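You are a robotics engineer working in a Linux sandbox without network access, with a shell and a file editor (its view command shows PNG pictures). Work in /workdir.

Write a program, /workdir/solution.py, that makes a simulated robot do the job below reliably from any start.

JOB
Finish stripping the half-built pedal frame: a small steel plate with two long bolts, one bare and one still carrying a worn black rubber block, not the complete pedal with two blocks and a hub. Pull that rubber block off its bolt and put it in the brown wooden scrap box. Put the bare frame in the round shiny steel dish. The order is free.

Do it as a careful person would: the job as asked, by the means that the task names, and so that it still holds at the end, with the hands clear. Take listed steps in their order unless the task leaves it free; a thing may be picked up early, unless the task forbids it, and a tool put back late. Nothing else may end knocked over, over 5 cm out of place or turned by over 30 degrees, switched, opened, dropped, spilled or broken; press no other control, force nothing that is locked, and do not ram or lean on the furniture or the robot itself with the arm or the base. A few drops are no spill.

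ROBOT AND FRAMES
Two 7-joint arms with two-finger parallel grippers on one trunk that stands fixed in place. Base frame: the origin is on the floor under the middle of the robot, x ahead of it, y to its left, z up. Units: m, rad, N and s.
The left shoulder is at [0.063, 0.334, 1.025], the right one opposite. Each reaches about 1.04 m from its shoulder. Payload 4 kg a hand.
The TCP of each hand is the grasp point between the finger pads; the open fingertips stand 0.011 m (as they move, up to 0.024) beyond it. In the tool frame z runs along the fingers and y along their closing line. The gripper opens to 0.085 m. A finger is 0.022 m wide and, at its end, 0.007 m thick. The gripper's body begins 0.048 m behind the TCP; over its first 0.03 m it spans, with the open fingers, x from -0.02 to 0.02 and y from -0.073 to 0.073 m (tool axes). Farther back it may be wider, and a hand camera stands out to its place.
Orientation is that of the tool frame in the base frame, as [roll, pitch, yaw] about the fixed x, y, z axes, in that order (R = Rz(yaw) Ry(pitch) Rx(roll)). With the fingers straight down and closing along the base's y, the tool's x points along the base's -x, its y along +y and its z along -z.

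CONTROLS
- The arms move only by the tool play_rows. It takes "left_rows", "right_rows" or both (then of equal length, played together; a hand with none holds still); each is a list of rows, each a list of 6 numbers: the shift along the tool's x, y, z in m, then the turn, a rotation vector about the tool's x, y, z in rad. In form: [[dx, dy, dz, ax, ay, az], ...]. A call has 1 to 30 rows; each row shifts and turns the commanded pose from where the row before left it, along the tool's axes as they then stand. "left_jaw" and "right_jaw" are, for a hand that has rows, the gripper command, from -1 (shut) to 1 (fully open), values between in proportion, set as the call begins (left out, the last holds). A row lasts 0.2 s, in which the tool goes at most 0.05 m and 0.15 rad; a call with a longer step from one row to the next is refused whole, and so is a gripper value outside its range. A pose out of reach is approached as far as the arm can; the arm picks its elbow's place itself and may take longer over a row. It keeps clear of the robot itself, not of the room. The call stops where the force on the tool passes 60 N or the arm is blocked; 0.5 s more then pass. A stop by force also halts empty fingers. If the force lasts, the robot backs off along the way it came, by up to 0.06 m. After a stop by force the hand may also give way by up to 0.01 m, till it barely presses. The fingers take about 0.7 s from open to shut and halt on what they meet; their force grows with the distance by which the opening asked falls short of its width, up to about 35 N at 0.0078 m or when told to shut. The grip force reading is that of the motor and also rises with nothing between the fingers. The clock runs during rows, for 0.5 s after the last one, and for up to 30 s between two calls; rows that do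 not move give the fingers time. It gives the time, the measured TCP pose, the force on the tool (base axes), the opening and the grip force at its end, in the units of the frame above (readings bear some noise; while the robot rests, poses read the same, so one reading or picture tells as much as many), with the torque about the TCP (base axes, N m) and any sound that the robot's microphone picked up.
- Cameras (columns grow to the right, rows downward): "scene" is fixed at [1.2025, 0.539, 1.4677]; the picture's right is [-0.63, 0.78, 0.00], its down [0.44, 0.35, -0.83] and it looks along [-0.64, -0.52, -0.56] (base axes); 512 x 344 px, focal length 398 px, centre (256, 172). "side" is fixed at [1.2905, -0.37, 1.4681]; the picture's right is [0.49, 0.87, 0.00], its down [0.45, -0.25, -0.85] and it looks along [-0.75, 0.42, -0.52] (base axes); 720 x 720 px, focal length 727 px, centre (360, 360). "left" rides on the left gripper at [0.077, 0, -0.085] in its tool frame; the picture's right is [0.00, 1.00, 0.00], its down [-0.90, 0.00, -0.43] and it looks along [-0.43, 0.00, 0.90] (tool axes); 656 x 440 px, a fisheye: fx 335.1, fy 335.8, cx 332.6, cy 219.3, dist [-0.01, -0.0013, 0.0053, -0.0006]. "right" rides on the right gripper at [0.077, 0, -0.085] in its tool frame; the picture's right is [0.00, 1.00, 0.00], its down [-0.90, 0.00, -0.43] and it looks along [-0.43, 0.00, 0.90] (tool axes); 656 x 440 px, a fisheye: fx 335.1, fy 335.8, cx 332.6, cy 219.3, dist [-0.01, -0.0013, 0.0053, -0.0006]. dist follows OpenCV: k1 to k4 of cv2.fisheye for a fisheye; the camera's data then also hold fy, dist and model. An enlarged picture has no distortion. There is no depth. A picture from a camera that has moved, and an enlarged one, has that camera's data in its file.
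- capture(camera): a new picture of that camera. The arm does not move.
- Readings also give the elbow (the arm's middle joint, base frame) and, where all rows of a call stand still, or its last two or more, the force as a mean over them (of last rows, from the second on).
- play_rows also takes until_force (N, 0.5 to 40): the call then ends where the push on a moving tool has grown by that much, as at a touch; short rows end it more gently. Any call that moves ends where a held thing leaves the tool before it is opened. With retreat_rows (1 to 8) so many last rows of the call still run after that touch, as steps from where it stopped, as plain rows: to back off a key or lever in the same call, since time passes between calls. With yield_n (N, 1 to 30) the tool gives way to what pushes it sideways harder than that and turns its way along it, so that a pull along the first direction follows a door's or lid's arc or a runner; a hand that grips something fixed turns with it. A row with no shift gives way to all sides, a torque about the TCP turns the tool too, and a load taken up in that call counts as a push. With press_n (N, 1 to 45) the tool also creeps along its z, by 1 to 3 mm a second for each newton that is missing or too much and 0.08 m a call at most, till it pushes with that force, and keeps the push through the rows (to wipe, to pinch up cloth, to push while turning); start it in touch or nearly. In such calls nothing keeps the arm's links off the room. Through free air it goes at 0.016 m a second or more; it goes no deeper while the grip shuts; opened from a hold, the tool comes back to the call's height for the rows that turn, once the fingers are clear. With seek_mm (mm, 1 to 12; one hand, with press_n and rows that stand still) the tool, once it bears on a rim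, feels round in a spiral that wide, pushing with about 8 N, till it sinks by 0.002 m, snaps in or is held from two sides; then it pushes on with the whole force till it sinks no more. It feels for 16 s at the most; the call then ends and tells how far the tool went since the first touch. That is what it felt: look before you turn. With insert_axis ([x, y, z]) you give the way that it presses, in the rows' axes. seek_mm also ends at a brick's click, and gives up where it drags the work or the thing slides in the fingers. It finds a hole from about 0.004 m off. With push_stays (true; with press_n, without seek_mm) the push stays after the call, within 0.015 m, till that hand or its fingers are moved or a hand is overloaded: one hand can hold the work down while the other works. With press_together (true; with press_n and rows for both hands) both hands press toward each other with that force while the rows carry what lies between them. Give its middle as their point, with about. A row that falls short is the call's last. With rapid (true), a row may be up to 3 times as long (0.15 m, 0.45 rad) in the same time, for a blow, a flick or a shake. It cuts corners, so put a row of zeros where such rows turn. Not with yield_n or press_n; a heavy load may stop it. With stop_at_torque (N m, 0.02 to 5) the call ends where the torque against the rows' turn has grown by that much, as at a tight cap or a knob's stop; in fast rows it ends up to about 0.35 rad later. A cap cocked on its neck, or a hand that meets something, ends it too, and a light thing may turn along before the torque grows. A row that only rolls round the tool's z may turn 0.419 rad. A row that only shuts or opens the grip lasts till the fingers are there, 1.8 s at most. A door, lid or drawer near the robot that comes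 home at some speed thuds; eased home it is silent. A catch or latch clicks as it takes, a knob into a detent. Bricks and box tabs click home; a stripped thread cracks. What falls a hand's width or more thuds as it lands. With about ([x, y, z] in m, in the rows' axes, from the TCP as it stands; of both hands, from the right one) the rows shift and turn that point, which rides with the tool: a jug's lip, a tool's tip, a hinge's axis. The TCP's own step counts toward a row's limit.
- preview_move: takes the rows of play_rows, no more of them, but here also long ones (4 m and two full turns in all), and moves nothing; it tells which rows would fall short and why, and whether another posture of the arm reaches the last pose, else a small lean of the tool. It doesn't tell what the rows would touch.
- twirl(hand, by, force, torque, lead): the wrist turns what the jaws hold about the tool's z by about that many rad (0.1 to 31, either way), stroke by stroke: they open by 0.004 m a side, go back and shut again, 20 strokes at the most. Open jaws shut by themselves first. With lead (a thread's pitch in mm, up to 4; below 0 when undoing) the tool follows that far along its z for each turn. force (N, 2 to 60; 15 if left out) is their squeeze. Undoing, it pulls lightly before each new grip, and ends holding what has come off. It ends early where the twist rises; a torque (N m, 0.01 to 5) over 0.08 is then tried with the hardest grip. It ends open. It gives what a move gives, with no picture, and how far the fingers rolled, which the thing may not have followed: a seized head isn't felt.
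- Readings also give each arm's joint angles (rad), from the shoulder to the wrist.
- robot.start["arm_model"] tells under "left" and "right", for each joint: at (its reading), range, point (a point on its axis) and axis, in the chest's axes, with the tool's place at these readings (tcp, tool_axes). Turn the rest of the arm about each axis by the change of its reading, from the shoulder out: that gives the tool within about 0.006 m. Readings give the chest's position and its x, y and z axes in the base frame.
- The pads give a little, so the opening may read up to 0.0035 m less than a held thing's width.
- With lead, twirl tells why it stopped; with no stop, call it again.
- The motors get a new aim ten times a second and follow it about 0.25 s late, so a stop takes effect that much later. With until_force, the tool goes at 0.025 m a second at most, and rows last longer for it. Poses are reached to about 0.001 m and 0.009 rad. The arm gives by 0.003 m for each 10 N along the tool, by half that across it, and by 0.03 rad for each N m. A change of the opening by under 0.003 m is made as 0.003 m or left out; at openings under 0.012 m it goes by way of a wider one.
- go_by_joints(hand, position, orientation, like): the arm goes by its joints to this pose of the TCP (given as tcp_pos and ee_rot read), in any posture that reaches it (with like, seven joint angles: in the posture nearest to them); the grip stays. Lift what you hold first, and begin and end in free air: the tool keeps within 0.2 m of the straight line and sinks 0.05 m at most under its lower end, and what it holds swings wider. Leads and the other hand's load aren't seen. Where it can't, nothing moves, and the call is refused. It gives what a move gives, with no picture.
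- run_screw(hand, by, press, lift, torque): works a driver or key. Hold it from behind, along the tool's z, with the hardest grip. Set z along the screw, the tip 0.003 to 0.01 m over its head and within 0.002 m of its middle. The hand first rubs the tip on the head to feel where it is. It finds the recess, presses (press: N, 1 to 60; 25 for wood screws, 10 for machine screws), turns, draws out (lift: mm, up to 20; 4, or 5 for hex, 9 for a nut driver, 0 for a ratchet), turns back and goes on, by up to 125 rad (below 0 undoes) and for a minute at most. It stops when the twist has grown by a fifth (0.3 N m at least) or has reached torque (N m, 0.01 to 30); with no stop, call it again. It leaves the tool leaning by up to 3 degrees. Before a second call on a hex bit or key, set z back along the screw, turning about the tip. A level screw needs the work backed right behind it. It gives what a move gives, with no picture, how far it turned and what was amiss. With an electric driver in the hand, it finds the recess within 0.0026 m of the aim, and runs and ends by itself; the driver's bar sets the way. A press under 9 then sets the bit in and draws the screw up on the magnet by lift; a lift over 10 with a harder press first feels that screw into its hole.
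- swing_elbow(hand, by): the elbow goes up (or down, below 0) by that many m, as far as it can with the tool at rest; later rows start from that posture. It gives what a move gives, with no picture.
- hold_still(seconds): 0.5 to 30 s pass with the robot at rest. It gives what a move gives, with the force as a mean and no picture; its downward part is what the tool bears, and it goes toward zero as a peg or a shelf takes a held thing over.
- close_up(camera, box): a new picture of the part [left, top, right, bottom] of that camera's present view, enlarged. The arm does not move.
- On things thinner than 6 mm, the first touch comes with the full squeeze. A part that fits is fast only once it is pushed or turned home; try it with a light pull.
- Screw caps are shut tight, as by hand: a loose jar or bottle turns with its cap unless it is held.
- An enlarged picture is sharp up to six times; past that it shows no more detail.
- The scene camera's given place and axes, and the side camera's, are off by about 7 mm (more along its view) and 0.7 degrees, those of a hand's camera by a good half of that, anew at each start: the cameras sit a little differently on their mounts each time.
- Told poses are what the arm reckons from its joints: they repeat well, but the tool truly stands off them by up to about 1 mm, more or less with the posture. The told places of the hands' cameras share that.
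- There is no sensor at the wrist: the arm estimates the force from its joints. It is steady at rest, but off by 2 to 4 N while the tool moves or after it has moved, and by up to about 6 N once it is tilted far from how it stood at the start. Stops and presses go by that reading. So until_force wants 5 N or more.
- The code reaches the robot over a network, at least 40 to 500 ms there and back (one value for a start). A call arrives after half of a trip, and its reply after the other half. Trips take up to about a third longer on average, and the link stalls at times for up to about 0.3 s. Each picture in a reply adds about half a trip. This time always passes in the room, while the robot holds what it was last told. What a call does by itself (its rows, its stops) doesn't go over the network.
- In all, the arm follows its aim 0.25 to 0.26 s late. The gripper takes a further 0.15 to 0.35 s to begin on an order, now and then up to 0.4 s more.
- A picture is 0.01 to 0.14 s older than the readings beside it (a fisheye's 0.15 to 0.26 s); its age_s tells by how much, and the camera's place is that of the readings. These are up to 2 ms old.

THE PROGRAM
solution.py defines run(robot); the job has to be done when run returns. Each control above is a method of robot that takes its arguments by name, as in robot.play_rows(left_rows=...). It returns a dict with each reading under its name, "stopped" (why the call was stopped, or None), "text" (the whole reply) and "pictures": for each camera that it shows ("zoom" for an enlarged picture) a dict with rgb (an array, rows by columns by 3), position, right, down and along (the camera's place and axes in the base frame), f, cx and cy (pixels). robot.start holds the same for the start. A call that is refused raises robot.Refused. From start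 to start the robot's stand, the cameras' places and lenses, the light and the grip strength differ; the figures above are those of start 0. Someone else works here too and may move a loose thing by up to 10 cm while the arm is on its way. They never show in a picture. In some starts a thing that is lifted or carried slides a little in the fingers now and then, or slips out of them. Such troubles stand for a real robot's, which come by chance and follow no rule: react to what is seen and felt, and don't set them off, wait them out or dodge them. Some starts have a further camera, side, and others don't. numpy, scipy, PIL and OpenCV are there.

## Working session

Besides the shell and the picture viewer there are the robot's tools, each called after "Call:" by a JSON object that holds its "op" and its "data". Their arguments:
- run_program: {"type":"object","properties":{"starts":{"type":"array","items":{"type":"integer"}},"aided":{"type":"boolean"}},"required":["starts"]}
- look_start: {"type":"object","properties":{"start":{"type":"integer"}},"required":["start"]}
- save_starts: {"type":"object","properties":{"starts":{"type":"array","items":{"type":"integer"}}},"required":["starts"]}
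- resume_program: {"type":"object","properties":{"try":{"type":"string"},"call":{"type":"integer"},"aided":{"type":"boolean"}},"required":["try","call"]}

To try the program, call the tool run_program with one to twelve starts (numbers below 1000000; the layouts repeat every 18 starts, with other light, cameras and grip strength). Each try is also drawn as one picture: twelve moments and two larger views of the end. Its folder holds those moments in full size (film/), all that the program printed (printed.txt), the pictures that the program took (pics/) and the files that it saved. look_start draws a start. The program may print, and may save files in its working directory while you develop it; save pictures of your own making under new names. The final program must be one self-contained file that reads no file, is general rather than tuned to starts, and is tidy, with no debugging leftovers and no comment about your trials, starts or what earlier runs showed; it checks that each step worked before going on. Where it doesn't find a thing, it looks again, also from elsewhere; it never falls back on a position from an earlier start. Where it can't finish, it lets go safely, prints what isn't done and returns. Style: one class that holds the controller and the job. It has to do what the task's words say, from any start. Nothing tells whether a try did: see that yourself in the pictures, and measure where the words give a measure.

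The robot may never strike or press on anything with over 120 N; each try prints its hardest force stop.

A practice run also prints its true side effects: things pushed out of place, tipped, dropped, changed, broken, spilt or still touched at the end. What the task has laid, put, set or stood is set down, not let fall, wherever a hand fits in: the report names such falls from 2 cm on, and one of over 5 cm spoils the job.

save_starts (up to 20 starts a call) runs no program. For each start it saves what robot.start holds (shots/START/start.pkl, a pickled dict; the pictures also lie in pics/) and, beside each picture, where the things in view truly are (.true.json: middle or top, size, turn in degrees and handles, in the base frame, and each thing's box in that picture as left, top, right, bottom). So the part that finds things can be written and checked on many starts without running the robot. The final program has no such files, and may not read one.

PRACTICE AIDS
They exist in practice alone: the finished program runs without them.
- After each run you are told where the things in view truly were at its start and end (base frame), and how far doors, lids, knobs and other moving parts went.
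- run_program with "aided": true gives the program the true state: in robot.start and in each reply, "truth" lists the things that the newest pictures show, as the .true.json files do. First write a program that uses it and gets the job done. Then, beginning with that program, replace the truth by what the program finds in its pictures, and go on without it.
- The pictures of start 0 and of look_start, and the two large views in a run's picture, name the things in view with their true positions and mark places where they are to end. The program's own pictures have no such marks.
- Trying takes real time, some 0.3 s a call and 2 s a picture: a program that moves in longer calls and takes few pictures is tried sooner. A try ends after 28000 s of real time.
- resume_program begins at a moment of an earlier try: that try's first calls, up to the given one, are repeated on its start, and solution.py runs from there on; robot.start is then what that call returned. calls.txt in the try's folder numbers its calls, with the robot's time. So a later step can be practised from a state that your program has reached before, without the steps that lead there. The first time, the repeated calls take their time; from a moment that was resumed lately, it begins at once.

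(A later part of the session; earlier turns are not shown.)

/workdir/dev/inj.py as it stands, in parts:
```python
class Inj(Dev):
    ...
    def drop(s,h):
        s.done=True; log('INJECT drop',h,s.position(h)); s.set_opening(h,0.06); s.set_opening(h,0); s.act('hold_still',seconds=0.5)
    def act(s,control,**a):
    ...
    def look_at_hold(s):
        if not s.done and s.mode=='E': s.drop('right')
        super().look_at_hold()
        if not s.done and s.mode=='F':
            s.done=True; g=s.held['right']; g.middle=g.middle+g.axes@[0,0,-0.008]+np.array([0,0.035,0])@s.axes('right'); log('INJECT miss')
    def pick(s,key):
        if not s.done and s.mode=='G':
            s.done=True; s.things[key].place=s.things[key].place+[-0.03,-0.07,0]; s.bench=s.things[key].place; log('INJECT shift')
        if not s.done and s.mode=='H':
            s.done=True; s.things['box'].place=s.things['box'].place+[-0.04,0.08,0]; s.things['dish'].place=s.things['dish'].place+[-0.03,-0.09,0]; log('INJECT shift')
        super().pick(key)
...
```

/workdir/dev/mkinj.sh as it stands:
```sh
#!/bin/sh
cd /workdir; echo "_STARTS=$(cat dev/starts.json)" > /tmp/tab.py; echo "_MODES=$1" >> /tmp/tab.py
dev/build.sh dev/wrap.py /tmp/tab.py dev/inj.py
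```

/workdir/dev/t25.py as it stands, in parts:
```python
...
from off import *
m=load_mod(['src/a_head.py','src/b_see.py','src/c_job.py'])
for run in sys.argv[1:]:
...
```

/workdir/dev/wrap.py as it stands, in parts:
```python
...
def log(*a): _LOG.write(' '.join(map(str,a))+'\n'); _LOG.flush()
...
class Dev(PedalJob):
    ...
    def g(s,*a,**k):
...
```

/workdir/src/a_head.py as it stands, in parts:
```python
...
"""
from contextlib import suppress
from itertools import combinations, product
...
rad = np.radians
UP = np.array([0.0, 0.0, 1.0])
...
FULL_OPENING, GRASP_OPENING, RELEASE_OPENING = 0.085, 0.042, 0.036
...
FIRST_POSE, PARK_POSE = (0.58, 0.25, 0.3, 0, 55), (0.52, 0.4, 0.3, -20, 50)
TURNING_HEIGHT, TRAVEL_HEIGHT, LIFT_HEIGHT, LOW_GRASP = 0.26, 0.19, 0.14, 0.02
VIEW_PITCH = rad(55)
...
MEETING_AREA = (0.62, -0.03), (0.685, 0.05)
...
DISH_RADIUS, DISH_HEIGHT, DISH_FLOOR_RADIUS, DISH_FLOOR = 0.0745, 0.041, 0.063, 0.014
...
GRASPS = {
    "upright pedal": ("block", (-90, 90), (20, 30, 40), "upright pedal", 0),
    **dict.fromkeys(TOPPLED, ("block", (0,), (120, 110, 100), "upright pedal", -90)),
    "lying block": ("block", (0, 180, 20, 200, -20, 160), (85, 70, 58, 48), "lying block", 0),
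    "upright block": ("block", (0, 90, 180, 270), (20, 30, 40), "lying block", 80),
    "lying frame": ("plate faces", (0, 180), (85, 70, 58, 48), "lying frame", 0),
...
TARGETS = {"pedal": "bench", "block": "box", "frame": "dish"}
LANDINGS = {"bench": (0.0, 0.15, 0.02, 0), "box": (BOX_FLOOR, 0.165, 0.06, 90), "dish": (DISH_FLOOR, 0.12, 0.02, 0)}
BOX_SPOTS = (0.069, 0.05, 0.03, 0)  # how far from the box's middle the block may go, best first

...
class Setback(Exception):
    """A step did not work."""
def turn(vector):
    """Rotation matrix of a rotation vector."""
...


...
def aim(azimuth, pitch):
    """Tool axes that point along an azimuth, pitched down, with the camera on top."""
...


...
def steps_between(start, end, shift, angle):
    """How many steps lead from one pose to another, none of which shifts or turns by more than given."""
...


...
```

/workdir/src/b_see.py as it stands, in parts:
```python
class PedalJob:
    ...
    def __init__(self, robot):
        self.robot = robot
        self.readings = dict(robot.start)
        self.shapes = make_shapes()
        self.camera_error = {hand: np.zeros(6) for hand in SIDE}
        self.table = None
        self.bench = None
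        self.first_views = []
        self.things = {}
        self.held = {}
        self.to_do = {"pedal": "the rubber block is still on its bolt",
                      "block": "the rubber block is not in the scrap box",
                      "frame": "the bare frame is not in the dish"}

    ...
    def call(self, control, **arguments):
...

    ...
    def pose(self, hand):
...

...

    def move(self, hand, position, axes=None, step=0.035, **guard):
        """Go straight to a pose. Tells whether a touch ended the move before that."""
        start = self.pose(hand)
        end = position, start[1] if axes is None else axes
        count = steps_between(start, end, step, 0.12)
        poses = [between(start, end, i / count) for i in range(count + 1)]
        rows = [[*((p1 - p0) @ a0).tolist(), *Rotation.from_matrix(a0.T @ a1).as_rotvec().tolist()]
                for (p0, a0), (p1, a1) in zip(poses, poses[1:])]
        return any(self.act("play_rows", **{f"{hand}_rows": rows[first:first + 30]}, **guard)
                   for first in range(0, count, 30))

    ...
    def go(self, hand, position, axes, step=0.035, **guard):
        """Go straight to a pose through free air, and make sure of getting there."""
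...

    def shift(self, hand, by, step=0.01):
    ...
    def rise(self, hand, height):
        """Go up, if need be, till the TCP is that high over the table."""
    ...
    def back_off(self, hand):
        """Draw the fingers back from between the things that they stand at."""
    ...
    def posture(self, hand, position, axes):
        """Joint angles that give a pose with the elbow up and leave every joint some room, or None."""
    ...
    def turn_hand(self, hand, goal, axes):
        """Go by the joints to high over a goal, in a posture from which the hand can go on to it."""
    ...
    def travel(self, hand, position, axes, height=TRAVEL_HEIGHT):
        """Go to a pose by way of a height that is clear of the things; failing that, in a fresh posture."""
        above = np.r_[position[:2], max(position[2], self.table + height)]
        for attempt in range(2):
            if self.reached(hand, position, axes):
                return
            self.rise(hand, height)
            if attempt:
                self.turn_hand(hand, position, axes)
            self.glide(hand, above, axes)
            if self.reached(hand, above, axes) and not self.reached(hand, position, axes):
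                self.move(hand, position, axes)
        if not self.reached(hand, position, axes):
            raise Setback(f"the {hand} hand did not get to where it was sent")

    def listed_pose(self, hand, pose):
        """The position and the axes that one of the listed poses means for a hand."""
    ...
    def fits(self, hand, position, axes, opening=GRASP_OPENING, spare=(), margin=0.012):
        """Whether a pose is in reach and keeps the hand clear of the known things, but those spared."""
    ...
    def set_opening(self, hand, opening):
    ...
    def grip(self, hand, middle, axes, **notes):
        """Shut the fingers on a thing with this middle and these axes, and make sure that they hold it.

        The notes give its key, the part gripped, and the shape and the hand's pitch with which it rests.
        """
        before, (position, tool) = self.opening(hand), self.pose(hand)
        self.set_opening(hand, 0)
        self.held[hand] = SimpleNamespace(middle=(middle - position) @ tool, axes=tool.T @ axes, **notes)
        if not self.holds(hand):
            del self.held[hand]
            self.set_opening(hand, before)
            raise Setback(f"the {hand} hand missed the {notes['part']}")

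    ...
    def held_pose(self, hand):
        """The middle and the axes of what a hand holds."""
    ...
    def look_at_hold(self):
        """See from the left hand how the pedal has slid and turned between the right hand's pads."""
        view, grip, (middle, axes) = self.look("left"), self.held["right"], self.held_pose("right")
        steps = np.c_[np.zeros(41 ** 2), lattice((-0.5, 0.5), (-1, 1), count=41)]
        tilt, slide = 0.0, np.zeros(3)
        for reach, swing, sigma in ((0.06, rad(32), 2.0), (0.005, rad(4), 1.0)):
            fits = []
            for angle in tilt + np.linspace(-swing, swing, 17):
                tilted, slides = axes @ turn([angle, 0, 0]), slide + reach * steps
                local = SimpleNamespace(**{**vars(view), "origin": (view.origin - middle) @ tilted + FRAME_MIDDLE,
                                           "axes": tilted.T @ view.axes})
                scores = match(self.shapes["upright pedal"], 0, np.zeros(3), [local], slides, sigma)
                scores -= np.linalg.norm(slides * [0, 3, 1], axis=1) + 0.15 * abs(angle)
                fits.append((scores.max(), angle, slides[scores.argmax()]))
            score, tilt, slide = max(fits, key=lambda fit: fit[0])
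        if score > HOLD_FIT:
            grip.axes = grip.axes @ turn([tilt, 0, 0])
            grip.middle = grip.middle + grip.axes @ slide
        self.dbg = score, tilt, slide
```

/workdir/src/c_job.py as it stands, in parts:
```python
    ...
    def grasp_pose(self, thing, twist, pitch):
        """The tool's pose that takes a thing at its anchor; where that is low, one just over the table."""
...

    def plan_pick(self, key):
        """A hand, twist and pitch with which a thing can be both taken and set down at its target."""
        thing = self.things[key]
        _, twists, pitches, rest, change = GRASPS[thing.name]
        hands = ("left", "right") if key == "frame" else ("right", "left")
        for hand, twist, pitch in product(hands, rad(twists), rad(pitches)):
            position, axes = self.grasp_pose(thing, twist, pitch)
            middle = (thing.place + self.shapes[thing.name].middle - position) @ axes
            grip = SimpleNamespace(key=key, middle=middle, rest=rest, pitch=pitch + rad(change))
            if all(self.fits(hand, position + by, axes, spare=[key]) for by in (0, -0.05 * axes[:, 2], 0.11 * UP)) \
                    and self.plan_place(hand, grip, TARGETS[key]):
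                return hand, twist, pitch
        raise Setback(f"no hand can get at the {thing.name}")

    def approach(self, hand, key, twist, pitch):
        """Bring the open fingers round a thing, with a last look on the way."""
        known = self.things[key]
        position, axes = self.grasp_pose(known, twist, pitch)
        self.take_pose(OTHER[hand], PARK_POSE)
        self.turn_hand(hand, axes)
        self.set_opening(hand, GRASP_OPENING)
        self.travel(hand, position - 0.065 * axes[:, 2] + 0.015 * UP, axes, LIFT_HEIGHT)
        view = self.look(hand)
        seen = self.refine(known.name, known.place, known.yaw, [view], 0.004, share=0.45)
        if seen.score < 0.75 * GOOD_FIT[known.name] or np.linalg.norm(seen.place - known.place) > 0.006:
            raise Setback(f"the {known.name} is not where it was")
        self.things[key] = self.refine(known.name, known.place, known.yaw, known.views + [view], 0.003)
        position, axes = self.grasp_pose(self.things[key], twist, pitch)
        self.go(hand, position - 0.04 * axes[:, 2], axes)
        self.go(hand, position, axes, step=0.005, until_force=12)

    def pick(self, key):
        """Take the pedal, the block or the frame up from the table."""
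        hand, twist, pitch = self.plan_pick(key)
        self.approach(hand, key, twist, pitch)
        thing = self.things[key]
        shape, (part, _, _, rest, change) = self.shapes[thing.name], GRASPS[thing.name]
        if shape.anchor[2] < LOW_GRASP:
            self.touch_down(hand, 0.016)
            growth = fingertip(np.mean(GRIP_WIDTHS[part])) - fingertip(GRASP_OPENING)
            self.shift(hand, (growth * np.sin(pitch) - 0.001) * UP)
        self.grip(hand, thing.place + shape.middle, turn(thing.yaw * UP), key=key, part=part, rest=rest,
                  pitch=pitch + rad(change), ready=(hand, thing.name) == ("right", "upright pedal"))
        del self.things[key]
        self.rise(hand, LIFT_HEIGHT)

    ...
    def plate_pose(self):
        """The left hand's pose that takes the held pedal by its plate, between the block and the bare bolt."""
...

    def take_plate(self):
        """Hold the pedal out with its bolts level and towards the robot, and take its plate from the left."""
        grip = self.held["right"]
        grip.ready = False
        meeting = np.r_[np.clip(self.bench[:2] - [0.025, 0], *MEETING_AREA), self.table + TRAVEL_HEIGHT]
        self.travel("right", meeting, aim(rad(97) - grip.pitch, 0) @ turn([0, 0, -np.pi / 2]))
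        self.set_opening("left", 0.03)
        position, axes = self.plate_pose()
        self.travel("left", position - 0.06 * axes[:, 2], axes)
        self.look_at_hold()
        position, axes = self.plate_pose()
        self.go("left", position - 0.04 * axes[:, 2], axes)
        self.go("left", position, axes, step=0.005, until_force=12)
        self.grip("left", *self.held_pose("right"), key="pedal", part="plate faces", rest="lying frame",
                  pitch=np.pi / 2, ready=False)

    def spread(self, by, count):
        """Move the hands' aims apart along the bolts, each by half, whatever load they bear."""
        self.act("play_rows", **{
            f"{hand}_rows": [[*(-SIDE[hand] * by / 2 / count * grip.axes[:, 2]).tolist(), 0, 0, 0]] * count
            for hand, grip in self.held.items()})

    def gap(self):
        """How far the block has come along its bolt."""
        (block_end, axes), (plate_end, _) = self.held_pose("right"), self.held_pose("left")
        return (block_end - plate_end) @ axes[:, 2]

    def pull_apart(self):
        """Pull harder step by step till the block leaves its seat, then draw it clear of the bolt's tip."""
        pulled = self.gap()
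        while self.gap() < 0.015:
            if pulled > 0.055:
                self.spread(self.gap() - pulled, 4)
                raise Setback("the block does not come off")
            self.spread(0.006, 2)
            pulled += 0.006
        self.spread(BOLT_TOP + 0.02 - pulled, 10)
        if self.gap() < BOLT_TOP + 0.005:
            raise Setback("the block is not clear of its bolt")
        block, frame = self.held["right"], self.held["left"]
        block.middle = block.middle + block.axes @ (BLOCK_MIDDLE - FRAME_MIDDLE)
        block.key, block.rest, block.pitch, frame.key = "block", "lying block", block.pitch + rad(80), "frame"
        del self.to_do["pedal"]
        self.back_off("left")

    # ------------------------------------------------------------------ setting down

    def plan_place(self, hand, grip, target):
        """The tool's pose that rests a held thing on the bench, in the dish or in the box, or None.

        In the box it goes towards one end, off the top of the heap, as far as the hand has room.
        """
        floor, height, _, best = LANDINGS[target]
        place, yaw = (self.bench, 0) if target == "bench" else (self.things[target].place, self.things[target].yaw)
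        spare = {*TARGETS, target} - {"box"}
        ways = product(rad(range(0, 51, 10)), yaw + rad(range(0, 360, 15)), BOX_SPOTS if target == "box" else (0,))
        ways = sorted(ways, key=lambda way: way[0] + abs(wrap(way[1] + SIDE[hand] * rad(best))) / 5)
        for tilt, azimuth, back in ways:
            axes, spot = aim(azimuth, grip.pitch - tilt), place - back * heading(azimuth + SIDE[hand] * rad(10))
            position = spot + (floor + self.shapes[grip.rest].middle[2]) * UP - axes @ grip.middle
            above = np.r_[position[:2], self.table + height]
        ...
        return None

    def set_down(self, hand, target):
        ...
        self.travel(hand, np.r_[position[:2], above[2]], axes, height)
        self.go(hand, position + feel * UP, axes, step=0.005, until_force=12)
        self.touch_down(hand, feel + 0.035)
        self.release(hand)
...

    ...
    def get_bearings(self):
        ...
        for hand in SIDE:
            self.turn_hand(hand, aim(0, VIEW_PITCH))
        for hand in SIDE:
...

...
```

```bash
cd /workdir; python - <<'E'
p='src/b_see.py'; s=open(p).read()
s=s.replace("        self.dbg = score, tilt, slide\n","")
s=s.replace('''        self.held = {}
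''','''        self.held = {}
        self.misses = Counter()
''')
s=s.replace("self.held[hand] = SimpleNamespace(middle=(middle - position) @ tool, axes=tool.T @ axes, **notes)","self.held[hand] = SimpleNamespace(middle=(middle - position) @ tool, axes=tool.T @ axes, **notes)")
open(p,'w').write(s)
p='src/a_head.py'; s=open(p).read()
s=s.replace("from contextlib import","from collections import Counter\nfrom contextlib import")
s=s.replace('BOX_SPOTS = (0.069, 0.05, 0.03, 0)','BOX_SPOTS = (0.069, 0.03, 0)')
s=s.replace('"bench": (0.0, 0.15, 0.02, 0)','"bench": (0.0, 0.15, 0.06, 0)').replace('"dish": (DISH_FLOOR, 0.12, 0.02, 0)','"dish": (DISH_FLOOR, 0.12, 0.03, 0)')
open(p,'w').write(s)
p='src/c_job.py'; s=open(p).read()
old=s[s.index("    def plan_pick("):s.index("    def approach(")]
new='''    def plan_pick(self, key):
        """A hand, twist and pitch with which a thing can be both taken and set down at its target.

        A way that has failed twice makes room for the next one, if there is one.
        """
        thing, ways = self.things[key], []
        _, twists, pitches, rest, change = GRASPS[thing.name]
        hands = ("left", "right") if key == "frame" else ("right", "left")
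        for hand, twist, pitch in product(hands, rad(twists), rad(pitches)):
            position, axes = self.grasp_pose(thing, twist, pitch)
            middle = (thing.place + self.shapes[thing.name].middle - position) @ axes
            grip = SimpleNamespace(key=key, middle=middle, rest=rest, pitch=pitch + rad(change))
            if all(self.fits(hand, position + by, axes, spare=[key]) for by in (0, -0.05 * axes[:, 2], 0.11 * UP)) \\
                    and self.posture(hand, position, axes) and self.plan_place(hand, grip, TARGETS[key]):
                ways.append((hand, twist, pitch))
                if len(ways) > self.failures[thing.name] // 2:
                    break
        if not ways:
            raise Setback(f"no hand can get at the {thing.name}")
        return ways[-1]

'''
s=s.replace(old,new)
s=s.replace("        self.turn_hand(hand, axes)\n        self.set_opening","        self.turn_hand(hand, position, axes)\n        self.set_opening")
s=s.replace("self.turn_hand(hand, aim(0, VIEW_PITCH))","self.turn_hand(hand, *self.listed_pose(hand, FIRST_POSE))")
s=s.replace('''        hand, twist, pitch = self.plan_pick(key)
        self.approach(hand, key, twist, pitch)
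''','''        hand, twist, pitch = self.plan_pick(key)
        with self.counting_failures(self.things[key].name):
            self.approach(hand, key, twist, pitch)
''')
old=s[s.index("    def take_plate("):s.index("    def spread(")]
new='''    def take_plate(self):
        """Hold the pedal out with its bolts level and towards the robot, and take its plate from the left."""
        grip = self.held["right"]
        grip.ready = False
        meeting = (np.r_[np.clip(self.bench[:2] - [0.025, 0], *MEETING_AREA), self.table + TRAVEL_HEIGHT],
                   aim(rad(97) - grip.pitch, 0) @ turn([0, 0, -np.pi / 2]))
        self.travel("right", *meeting)
        middle, attitude = self.held_pose("right")
        self.set_opening("left", 0.03)
        position, axes = self.plate_pose()
        self.travel("left", position - 0.07 * axes[:, 2], axes)
        self.look_at_hold()
        has_slid = steps_between(self.held_pose("right"), (middle, attitude), 0.012, 0.1) > 1
        if has_slid:
            tool = attitude @ grip.axes.T
            self.go("right", middle - tool @ grip.middle, tool, step=0.01)
            self.look_at_hold()
        position, axes = self.plate_pose()
        self.go("left", position - 0.04 * axes[:, 2], axes)
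        self.go("left", position, axes, step=0.005, until_force=12)
        self.grip("left", *self.held_pose("right"), key="pedal", part="plate faces", rest="lying frame",
                  pitch=np.pi / 2, ready=False)
        if has_slid:
            self.renew_grip(*meeting)

    def renew_grip(self, position, axes):
        """While the left hand has the plate, let the right hand take the block afresh, in this pose."""
        old = self.held.pop("right")
        self.set_opening("right", RELEASE_OPENING)
        self.go("right", position, axes, step=0.005, until_force=12)
        self.grip("right", *self.held_pose("left"), key="pedal", part="block", rest=old.rest, pitch=old.pitch,
                  ready=False)

'''
s=s.replace(old,new)
s=s.replace('''        del self.to_do["pedal"]
        self.back_off("left")
''','''        del self.to_do["pedal"]
        self.back_off("left")
        self.shift("right", [0.1, -0.01, 0], step=0.02)  # in from the table's edge
''')
s=s.replace('''        ways = product(rad(range(0, 51, 10)), yaw + rad(range(0, 360, 15)), BOX_SPOTS if target == "box" else (0,))
''','''        backs = (*BOX_SPOTS[self.failures["box"]:], 0) if target == "box" else (0,)
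        ways = product(rad(range(0, 51, 10)), yaw + rad(range(0, 360, 15)), backs)
''')
s=s.replace('''        self.go(hand, position + feel * UP, axes, step=0.005, until_force=12)
''','''        with self.counting_failures(target):
            self.go(hand, position + feel * UP, axes, step=0.005, until_force=12)
''')
s=s.replace("In the box it goes towards one end, off the top of the heap, as far as the hand has room.","In the box it goes towards one end, off the top of the heap; less far each time that the way was blocked.")
open(p,'w').write(s)
p='src/b_see.py'; s=open(p).read()
s=s.replace("self.misses = Counter()","self.failures = Counter()")
s=s.replace('''    def move(self, hand''','''    @contextmanager
    def counting_failures(self, name):
        """Count a setback against a name, so that the next try can go another way."""
        self.failures[name] += 1
        yield
        self.failures[name] -= 1

    def move(self, hand''')
open(p,'w').write(s)
p='src/a_head.py'; s=open(p).read()
s=s.replace("import suppress","import contextmanager, suppress").replace('BOX_SPOTS = (0.069, 0.03, 0)  # how far from the box\'s middle the block may go, best first','BOX_SPOTS = (0.069, 0.03)  # places for the block, as distances from the middle of the box, the best first')
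open(p,'w').write(s)
E
python - <<'E'
s=open('/workdir/dev/inj.py').read()
s=s.replace("s.set_opening(h,0.06); s.set_opening(h,0);","s.set_opening(h,0.085); s.call('hold_still',seconds=2); s.set_opening(h,0);")
s=s.replace("    def pick(s,key):\n","""    def rise(s,h,height):
        if not s.done and s.mode=='S' and s.held: s.done=True; g=s.held[h]; s.set_opening(h,0.03); s.shift(h,np.array([0,0,0.028])); s.move(h,s.position(h),s.axes(h)@turn([0,-0.25,0])); s.set_opening(h,0); log('INJECT slide')
        super().rise(h,height)
    def pick(s,key):
""")
s=s.replace("s.set_opening(h,0.03); s.shift(h,np.array([0,0,0.028])); s.move(h,s.position(h),s.axes(h)@turn([0,-0.25,0])); s.set_opening(h,0);","del s.held[h]; s.set_opening(h,0.04); s.shift(h,np.array([0,0,0.028])); s.move(h,s.position(h),s.axes(h)@turn([0,-0.25,0])); s.set_opening(h,0); s.held[h]=g;")
s=s.replace("g.middle=g.middle+g.axes@[0,0,-0.008]+np.array([0,0.035,0])@s.axes('right');","g.middle=g.middle+g.axes@[0,0,-0.008]+np.array([0,0.035,0])@s.axes('right'); s.look_at_hold=lambda:0;")
open('/workdir/dev/inj.py','w').write(s)
E
dev/mkinj.sh "{0:'S',1:'S',3:'D',6:'F'}"
```

```text
(no output)
```

Call:
{"op": "run_program", "data": {"starts": [0,1,3,6,67], "aided": true}}

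```text
start 0: the program ran to its end; ended at 283 s after 133 calls; force stops 0; side effects: none; picture: runs/030_start0/film.png
truly, at the start (base frame, m): rubber block middle [0.715, 0.123, 0.845], turned -90.0 degrees; wooden box top [0.73, -0.25, 0.81], turned -90.0 degrees; pedal frame middle [0.715, 0.1, 0.803], turned -90.0 degrees; parts dish top [0.72, 0.35, 0.814], turned -90.0 degrees; old clamp middle [0.666, -0.176, 0.822], turned -100.0 degrees
truly, at the end (base frame, m): block bolt middle [0.697, 0.343, 0.821], turned 0.0 degrees; rubber block middle [0.719, -0.315, 0.839], turned 0.0 degrees; wooden box top [0.73, -0.25, 0.81], turned -90.0 degrees; pedal frame middle [0.72, 0.386, 0.826], turned 0.0 degrees; parts dish top [0.72, 0.35, 0.814], turned -90.0 degrees; old link plate middle [0.669, -0.328, 0.821], turned -101.0 degrees; old clamp middle [0.673, -0.294, 0.817], turned -78.0 degrees; old clamp middle [0.719, -0.338, 0.817], turned -94.0 degrees; steel parts dish middle [0.72, 0.35, 0.821], turned -90.0 degrees; old race middle [0.675, -0.248, 0.816], turned -86.0 degrees; old link plate middle [0.671, -0.217, 0.827], turned -70.0 degrees; old link plate middle [0.722, -0.255, 0.835], turned -67.0 degrees; old race middle [0.722, -0.292, 0.816], turned -102.0 degrees; wooden box middle [0.73, -0.25, 0.85], turned -90.0 degrees; old clamp middle [0.728, -0.217, 0.842], turned -86.0 degrees; old clamp middle [0.666, -0.176, 0.822], turned -100.0 degrees
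Done: the block is in the scrap box and the frame is in the dish.

start 1: the program ran to its end; ended at 289 s after 131 calls; force stops 0; side effects: none; picture: runs/030_start1/film.png
truly, at the start (base frame, m): rubber block middle [0.665, 0.073, 0.845], turned -90.0 degrees; wooden box top [0.68, -0.3, 0.81], turned -90.0 degrees; pedal frame middle [0.665, 0.05, 0.803], turned -90.0 degrees; parts dish top [0.67, 0.3, 0.814], turned -90.0 degrees; old clamp middle [0.616, -0.226, 0.822], turned -100.0 degrees; old link plate middle [0.621, -0.267, 0.827], turned -70.0 degrees; old clamp middle [0.678, -0.267, 0.842], turned -86.0 degrees; old race middle [0.625, -0.298, 0.816], turned -86.0 degrees; worn rubber block middle [0.663, -0.259, 0.822], turned 26.0 degrees; old race middle [0.68, -0.222, 0.816], turned -94.0 degrees; old link plate middle [0.672, -0.305, 0.835], turned -68.0 degrees; wooden box middle [0.68, -0.3, 0.85], turned -90.0 degrees; old clamp middle [0.623, -0.344, 0.817], turned -78.0 degrees; steel parts dish middle [0.67, 0.3, 0.821], turned -90.0 degrees; old link plate middle [0.619, -0.378, 0.821], turned -101.0 degrees; old race middle [0.672, -0.342, 0.816], turned -102.0 degrees
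truly, at the end (base frame, m): block bolt middle [0.648, 0.291, 0.821], turned 1.0 degrees; rubber block middle [0.668, -0.367, 0.839], turned 1.0 degrees; wooden box top [0.68, -0.3, 0.81], turned -90.0 degrees; pedal frame middle [0.67, 0.335, 0.826], turned 1.0 degrees; parts dish top [0.67, 0.3, 0.814], turned -90.0 degrees; old link plate middle [0.619, -0.378, 0.821], turned -101.0 degrees; old clamp middle [0.623, -0.344, 0.817], turned -78.0 degrees; old race middle [0.625, -0.298, 0.816], turned -86.0 degrees; old link plate middle [0.621, -0.267, 0.827], turned -70.0 degrees; old link plate middle [0.671, -0.305, 0.834], turned -67.0 degrees; old clamp middle [0.669, -0.389, 0.817], turned -94.0 degrees; wooden box middle [0.68, -0.3, 0.85], turned -90.0 degrees; old race middle [0.672, -0.342, 0.816], turned -102.0 degrees; old clamp middle [0.678, -0.267, 0.842], turned -86.0 degrees; steel parts dish middle [0.67, 0.3, 0.821], turned -90.0 degrees; old clamp middle [0.616, -0.226, 0.822], turned -100.0 degrees
Done: the block is in the scrap box and the frame is in the dish.

start 3: the program ran to its end; ended at 1201 s after 608 calls; force stops 0; side effects: pedal frame was dropped, not set down; pedal frame was let fall 8 cm into its place; picture: runs/030_start3/film.png
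truly, at the start (base frame, m): block bolt middle [0.715, 0.123, 0.847], turned -90.0 degrees; rubber block middle [0.715, 0.123, 0.845], turned -90.0 degrees; wooden box top [0.73, -0.25, 0.81], turned -90.0 degrees; pedal frame middle [0.715, 0.1, 0.803], turned -90.0 degrees; parts dish top [0.72, 0.35, 0.814], turned -90.0 degrees
truly, at the end (base frame, m): block bolt middle [0.76, 0.424, 0.839], turned -31.0 degrees; rubber block middle [0.718, -0.322, 0.837], turned 1.0 degrees; wooden box top [0.73, -0.25, 0.81], turned -90.0 degrees; pedal frame middle [0.795, 0.446, 0.813], turned -31.0 degrees; parts dish top [0.72, 0.35, 0.814], turned -90.0 degrees; old link plate middle [0.669, -0.328, 0.821], turned -101.0 degrees; old clamp middle [0.673, -0.294, 0.817], turned -78.0 degrees; old clamp middle [0.718, -0.337, 0.817], turned -94.0 degrees; steel parts dish middle [0.72, 0.35, 0.821], turned -90.0 degrees; old race middle [0.675, -0.248, 0.816], turned -86.0 degrees; old link plate middle [0.671, -0.217, 0.827], turned -70.0 degrees; old link plate middle [0.721, -0.255, 0.834], turned -67.0 degrees; old race middle [0.722, -0.292, 0.816], turned -102.0 degrees; wooden box middle [0.73, -0.25, 0.85], turned -90.0 degrees; old clamp middle [0.728, -0.217, 0.842], turned -86.0 degrees; old clamp middle [0.666, -0.176, 0.822], turned -100.0 degrees
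Setback: the left hand lost the frame
Setback: the frame was not found
Setback: the frame was not found
Setback: the frame was not found
Setback: the frame was not found
Setback: the frame was not found
Setback: the frame was not found
Setback: the frame was not found
Setback: the frame was not found
Setback: the frame was not found
Not done: the bare frame is not in the dish.

start 6: the program ran to its end; ended at 392 s after 186 calls; force stops 0; side effects: none; picture: runs/030_start6/film.png
truly, at the start (base frame, m): rubber block middle [0.715, 0.123, 0.845], turned -90.0 degrees; wooden box top [0.73, -0.25, 0.81], turned -90.0 degrees; pedal frame middle [0.715, 0.1, 0.803], turned -90.0 degrees; parts dish top [0.72, 0.35, 0.814], turned -90.0 degrees; old clamp middle [0.666, -0.176, 0.822], turned -100.0 degrees; old link plate middle [0.671, -0.217, 0.827], turned -70.0 degrees; old race middle [0.675, -0.248, 0.816], turned -86.0 degrees; old clamp middle [0.728, -0.217, 0.842], turned -86.0 degrees; worn rubber block middle [0.713, -0.209, 0.822], turned 26.0 degrees; old race middle [0.73, -0.172, 0.816], turned -94.0 degrees; old link plate middle [0.722, -0.255, 0.835], turned -68.0 degrees; old clamp middle [0.673, -0.294, 0.817], turned -78.0 degrees; wooden box middle [0.73, -0.25, 0.85], turned -90.0 degrees; old link plate middle [0.669, -0.328, 0.821], turned -101.0 degrees
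truly, at the end (base frame, m): block bolt middle [0.696, 0.348, 0.821], turned -1.0 degrees; rubber block middle [0.718, -0.316, 0.839], turned 0.0 degrees; wooden box top [0.73, -0.25, 0.81], turned -90.0 degrees; pedal frame middle [0.72, 0.391, 0.826], turned -1.0 degrees; parts dish top [0.72, 0.35, 0.814], turned -90.0 degrees; old link plate middle [0.669, -0.328, 0.821], turned -101.0 degrees; old clamp middle [0.673, -0.294, 0.817], turned -78.0 degrees; old clamp middle [0.719, -0.337, 0.817], turned -94.0 degrees; steel parts dish middle [0.72, 0.35, 0.821], turned -90.0 degrees; old race middle [0.675, -0.248, 0.816], turned -86.0 degrees; old link plate middle [0.671, -0.217, 0.827], turned -70.0 degrees; old link plate middle [0.721, -0.255, 0.834], turned -67.0 degrees; old race middle [0.722, -0.292, 0.816], turned -102.0 degrees; wooden box middle [0.73, -0.25, 0.85], turned -90.0 degrees; old clamp middle [0.728, -0.217, 0.842], turned -86.0 degrees; old clamp middle [0.666, -0.176, 0.822], turned -100.0 degrees
Setback: the left hand missed the plate faces
Done: the block is in the scrap box and the frame is in the dish.

start 67: the program ran to its end; ended at 245 s after 125 calls; force stops 0; side effects: none; picture: runs/030_start67/film.png
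truly, at the start (base frame, m): rubber block middle [0.665, 0.073, 0.845], turned -90.0 degrees; wooden box top [0.68, -0.3, 0.81], turned -90.0 degrees; pedal frame middle [0.665, 0.05, 0.803], turned -90.0 degrees; parts dish top [0.67, 0.3, 0.814], turned -90.0 degrees; old clamp middle [0.616, -0.226, 0.822], turned -100.0 degrees; old link plate middle [0.621, -0.267, 0.827], turned -70.0 degrees; old clamp middle [0.678, -0.267, 0.842], turned -86.0 degrees; worn rubber block middle [0.663, -0.259, 0.822], turned 26.0 degrees; old race middle [0.68, -0.222, 0.816], turned -94.0 degrees; old race middle [0.625, -0.298, 0.816], turned -86.0 degrees; old link plate middle [0.672, -0.305, 0.835], turned -68.0 degrees; wooden box middle [0.68, -0.3, 0.85], turned -90.0 degrees; old clamp middle [0.623, -0.344, 0.817], turned -78.0 degrees; old link plate middle [0.73, -0.225, 0.811], turned -86.0 degrees; old link plate middle [0.619, -0.378, 0.821], turned -101.0 degrees; old race middle [0.727, -0.266, 0.818], turned -78.0 degrees
truly, at the end (base frame, m): block bolt middle [0.647, 0.293, 0.821], turned -1.0 degrees; rubber block middle [0.667, -0.366, 0.839], turned 0.0 degrees; wooden box top [0.68, -0.3, 0.81], turned -90.0 degrees; pedal frame middle [0.671, 0.336, 0.826], turned -1.0 degrees; parts dish top [0.67, 0.3, 0.814], turned -90.0 degrees; old link plate middle [0.619, -0.378, 0.821], turned -101.0 degrees; old clamp middle [0.623, -0.344, 0.817], turned -78.0 degrees; old race middle [0.625, -0.298, 0.816], turned -86.0 degrees; old link plate middle [0.621, -0.267, 0.827], turned -70.0 degrees; old clamp middle [0.669, -0.388, 0.817], turned -93.0 degrees; old link plate middle [0.671, -0.305, 0.834], turned -67.0 degrees; wooden box middle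 [0.68, -0.3, 0.85], turned -90.0 degrees; old race middle [0.672, -0.342, 0.816], turned -102.0 degrees; old clamp middle [0.678, -0.267, 0.842], turned -86.0 degrees; steel parts dish middle [0.67, 0.3, 0.821], turned -90.0 degrees; old clamp middle [0.616, -0.226, 0.822], turned -100.0 degrees
Done: the block is in the scrap box and the frame is in the dish.
```

```bash
cd /workdir; ls runs | tail -6; for s in 0 1; do grep -A7 "INJECT" runs/030_start$s/log.txt | grep -v spread | cut -c1-170; done; grep -h JOINTS runs/030_start{0,1,67}/log.txt | cut -c1-90; grep -h "^[0-9]* [0-9]*s inspect\|find_any\|frame_is" runs/030_start3/log.txt | sed -n 2,7p | cut -c1-130
```

```text
029_start47
030_start0
030_start1
030_start3
030_start6
030_start67
INJECT slide
63 154s look_at_hold -> None [0.7584 0.0894 1.0126] pedal[0.759, 0.089, 1.014] -86/90 rubbe[0.72, 0.074, 0.991] -85/90
65 157s look_at_hold -> None [0.7395 0.0673 1.0113] pedal[0.74, 0.066, 1.012] -107/90 rubbe[0.698, 0.062, 0.989] -106/90
68 164s grip left -> None w=0.002 F=29.0
71 168s grip right -> None w=0.022 F=34.8
INJECT slide
61 155s look_at_hold -> None [0.711  0.0818 1.0134] pedal[0.713, 0.088, 1.015] -81/90 rubbe[0.674, 0.073, 0.992] -80/90
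63 158s look_at_hold -> None [0.6933 0.0668 1.0133] pedal[0.696, 0.071, 1.015] -108/90 rubbe[0.654, 0.065, 0.992] -107/90
66 164s grip left -> None w=0.0019 F=32.2
69 170s grip right -> None w=0.022 F=37.9
1 JOINTS left [0.269, 0.108, 0.049, 1.703, 0.182, 0.738, -0.316]
2 JOINTS right [0.298, 0.11, 0.084, 1.703, 0.169, 0.738, -0.305]
41 JOINTS right [0.871, 0.792, -0.058, 1.297, -1.55, -0.85, 1.183]
1 JOINTS left [0.213, 0.12, -0.017, 1.745, 0.216, 0.688, -0.36]
2 JOINTS right [0.175, 0.122, -0.056, 1.744, 0.215, 0.686, -0.351]
39 JOINTS right [0.984, 0.648, 0.099, 1.588, -1.496, -0.801, 0.979]
1 JOINTS left [0.201, 0.152, -0.03, 1.833, 0.253, 0.571, -0.398]
2 JOINTS right [0.276, 0.152, 0.059, 1.831, 0.211, 0.571, -0.358]
39 JOINTS right [0.977, 0.654, 0.096, 1.585, -1.484, -0.794, 0.976]
113 221s inspect left frame -> None pedal[0.795, 0.446, 0.813] -31/60 rubbe[0.718, -0.322, 0.837] 1/89
148 308s inspect left frame -> None pedal[0.795, 0.446, 0.813] -31/60 rubbe[0.718, -0.322, 0.837] 1/89
158 322s inspect left frame -> None pedal[0.795, 0.446, 0.813] -31/60 rubbe[0.718, -0.322, 0.837] 1/89
168 336s inspect left frame -> None pedal[0.795, 0.446, 0.813] -31/60 rubbe[0.718, -0.322, 0.837] 1/89
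168 336s find_anywhere left frame -> None 
178 352s frame_is_in_dish -> False pedal[0.795, 0.446, 0.813] -31/60 rubbe[0.718, -0.322, 0.837] 1/89
```

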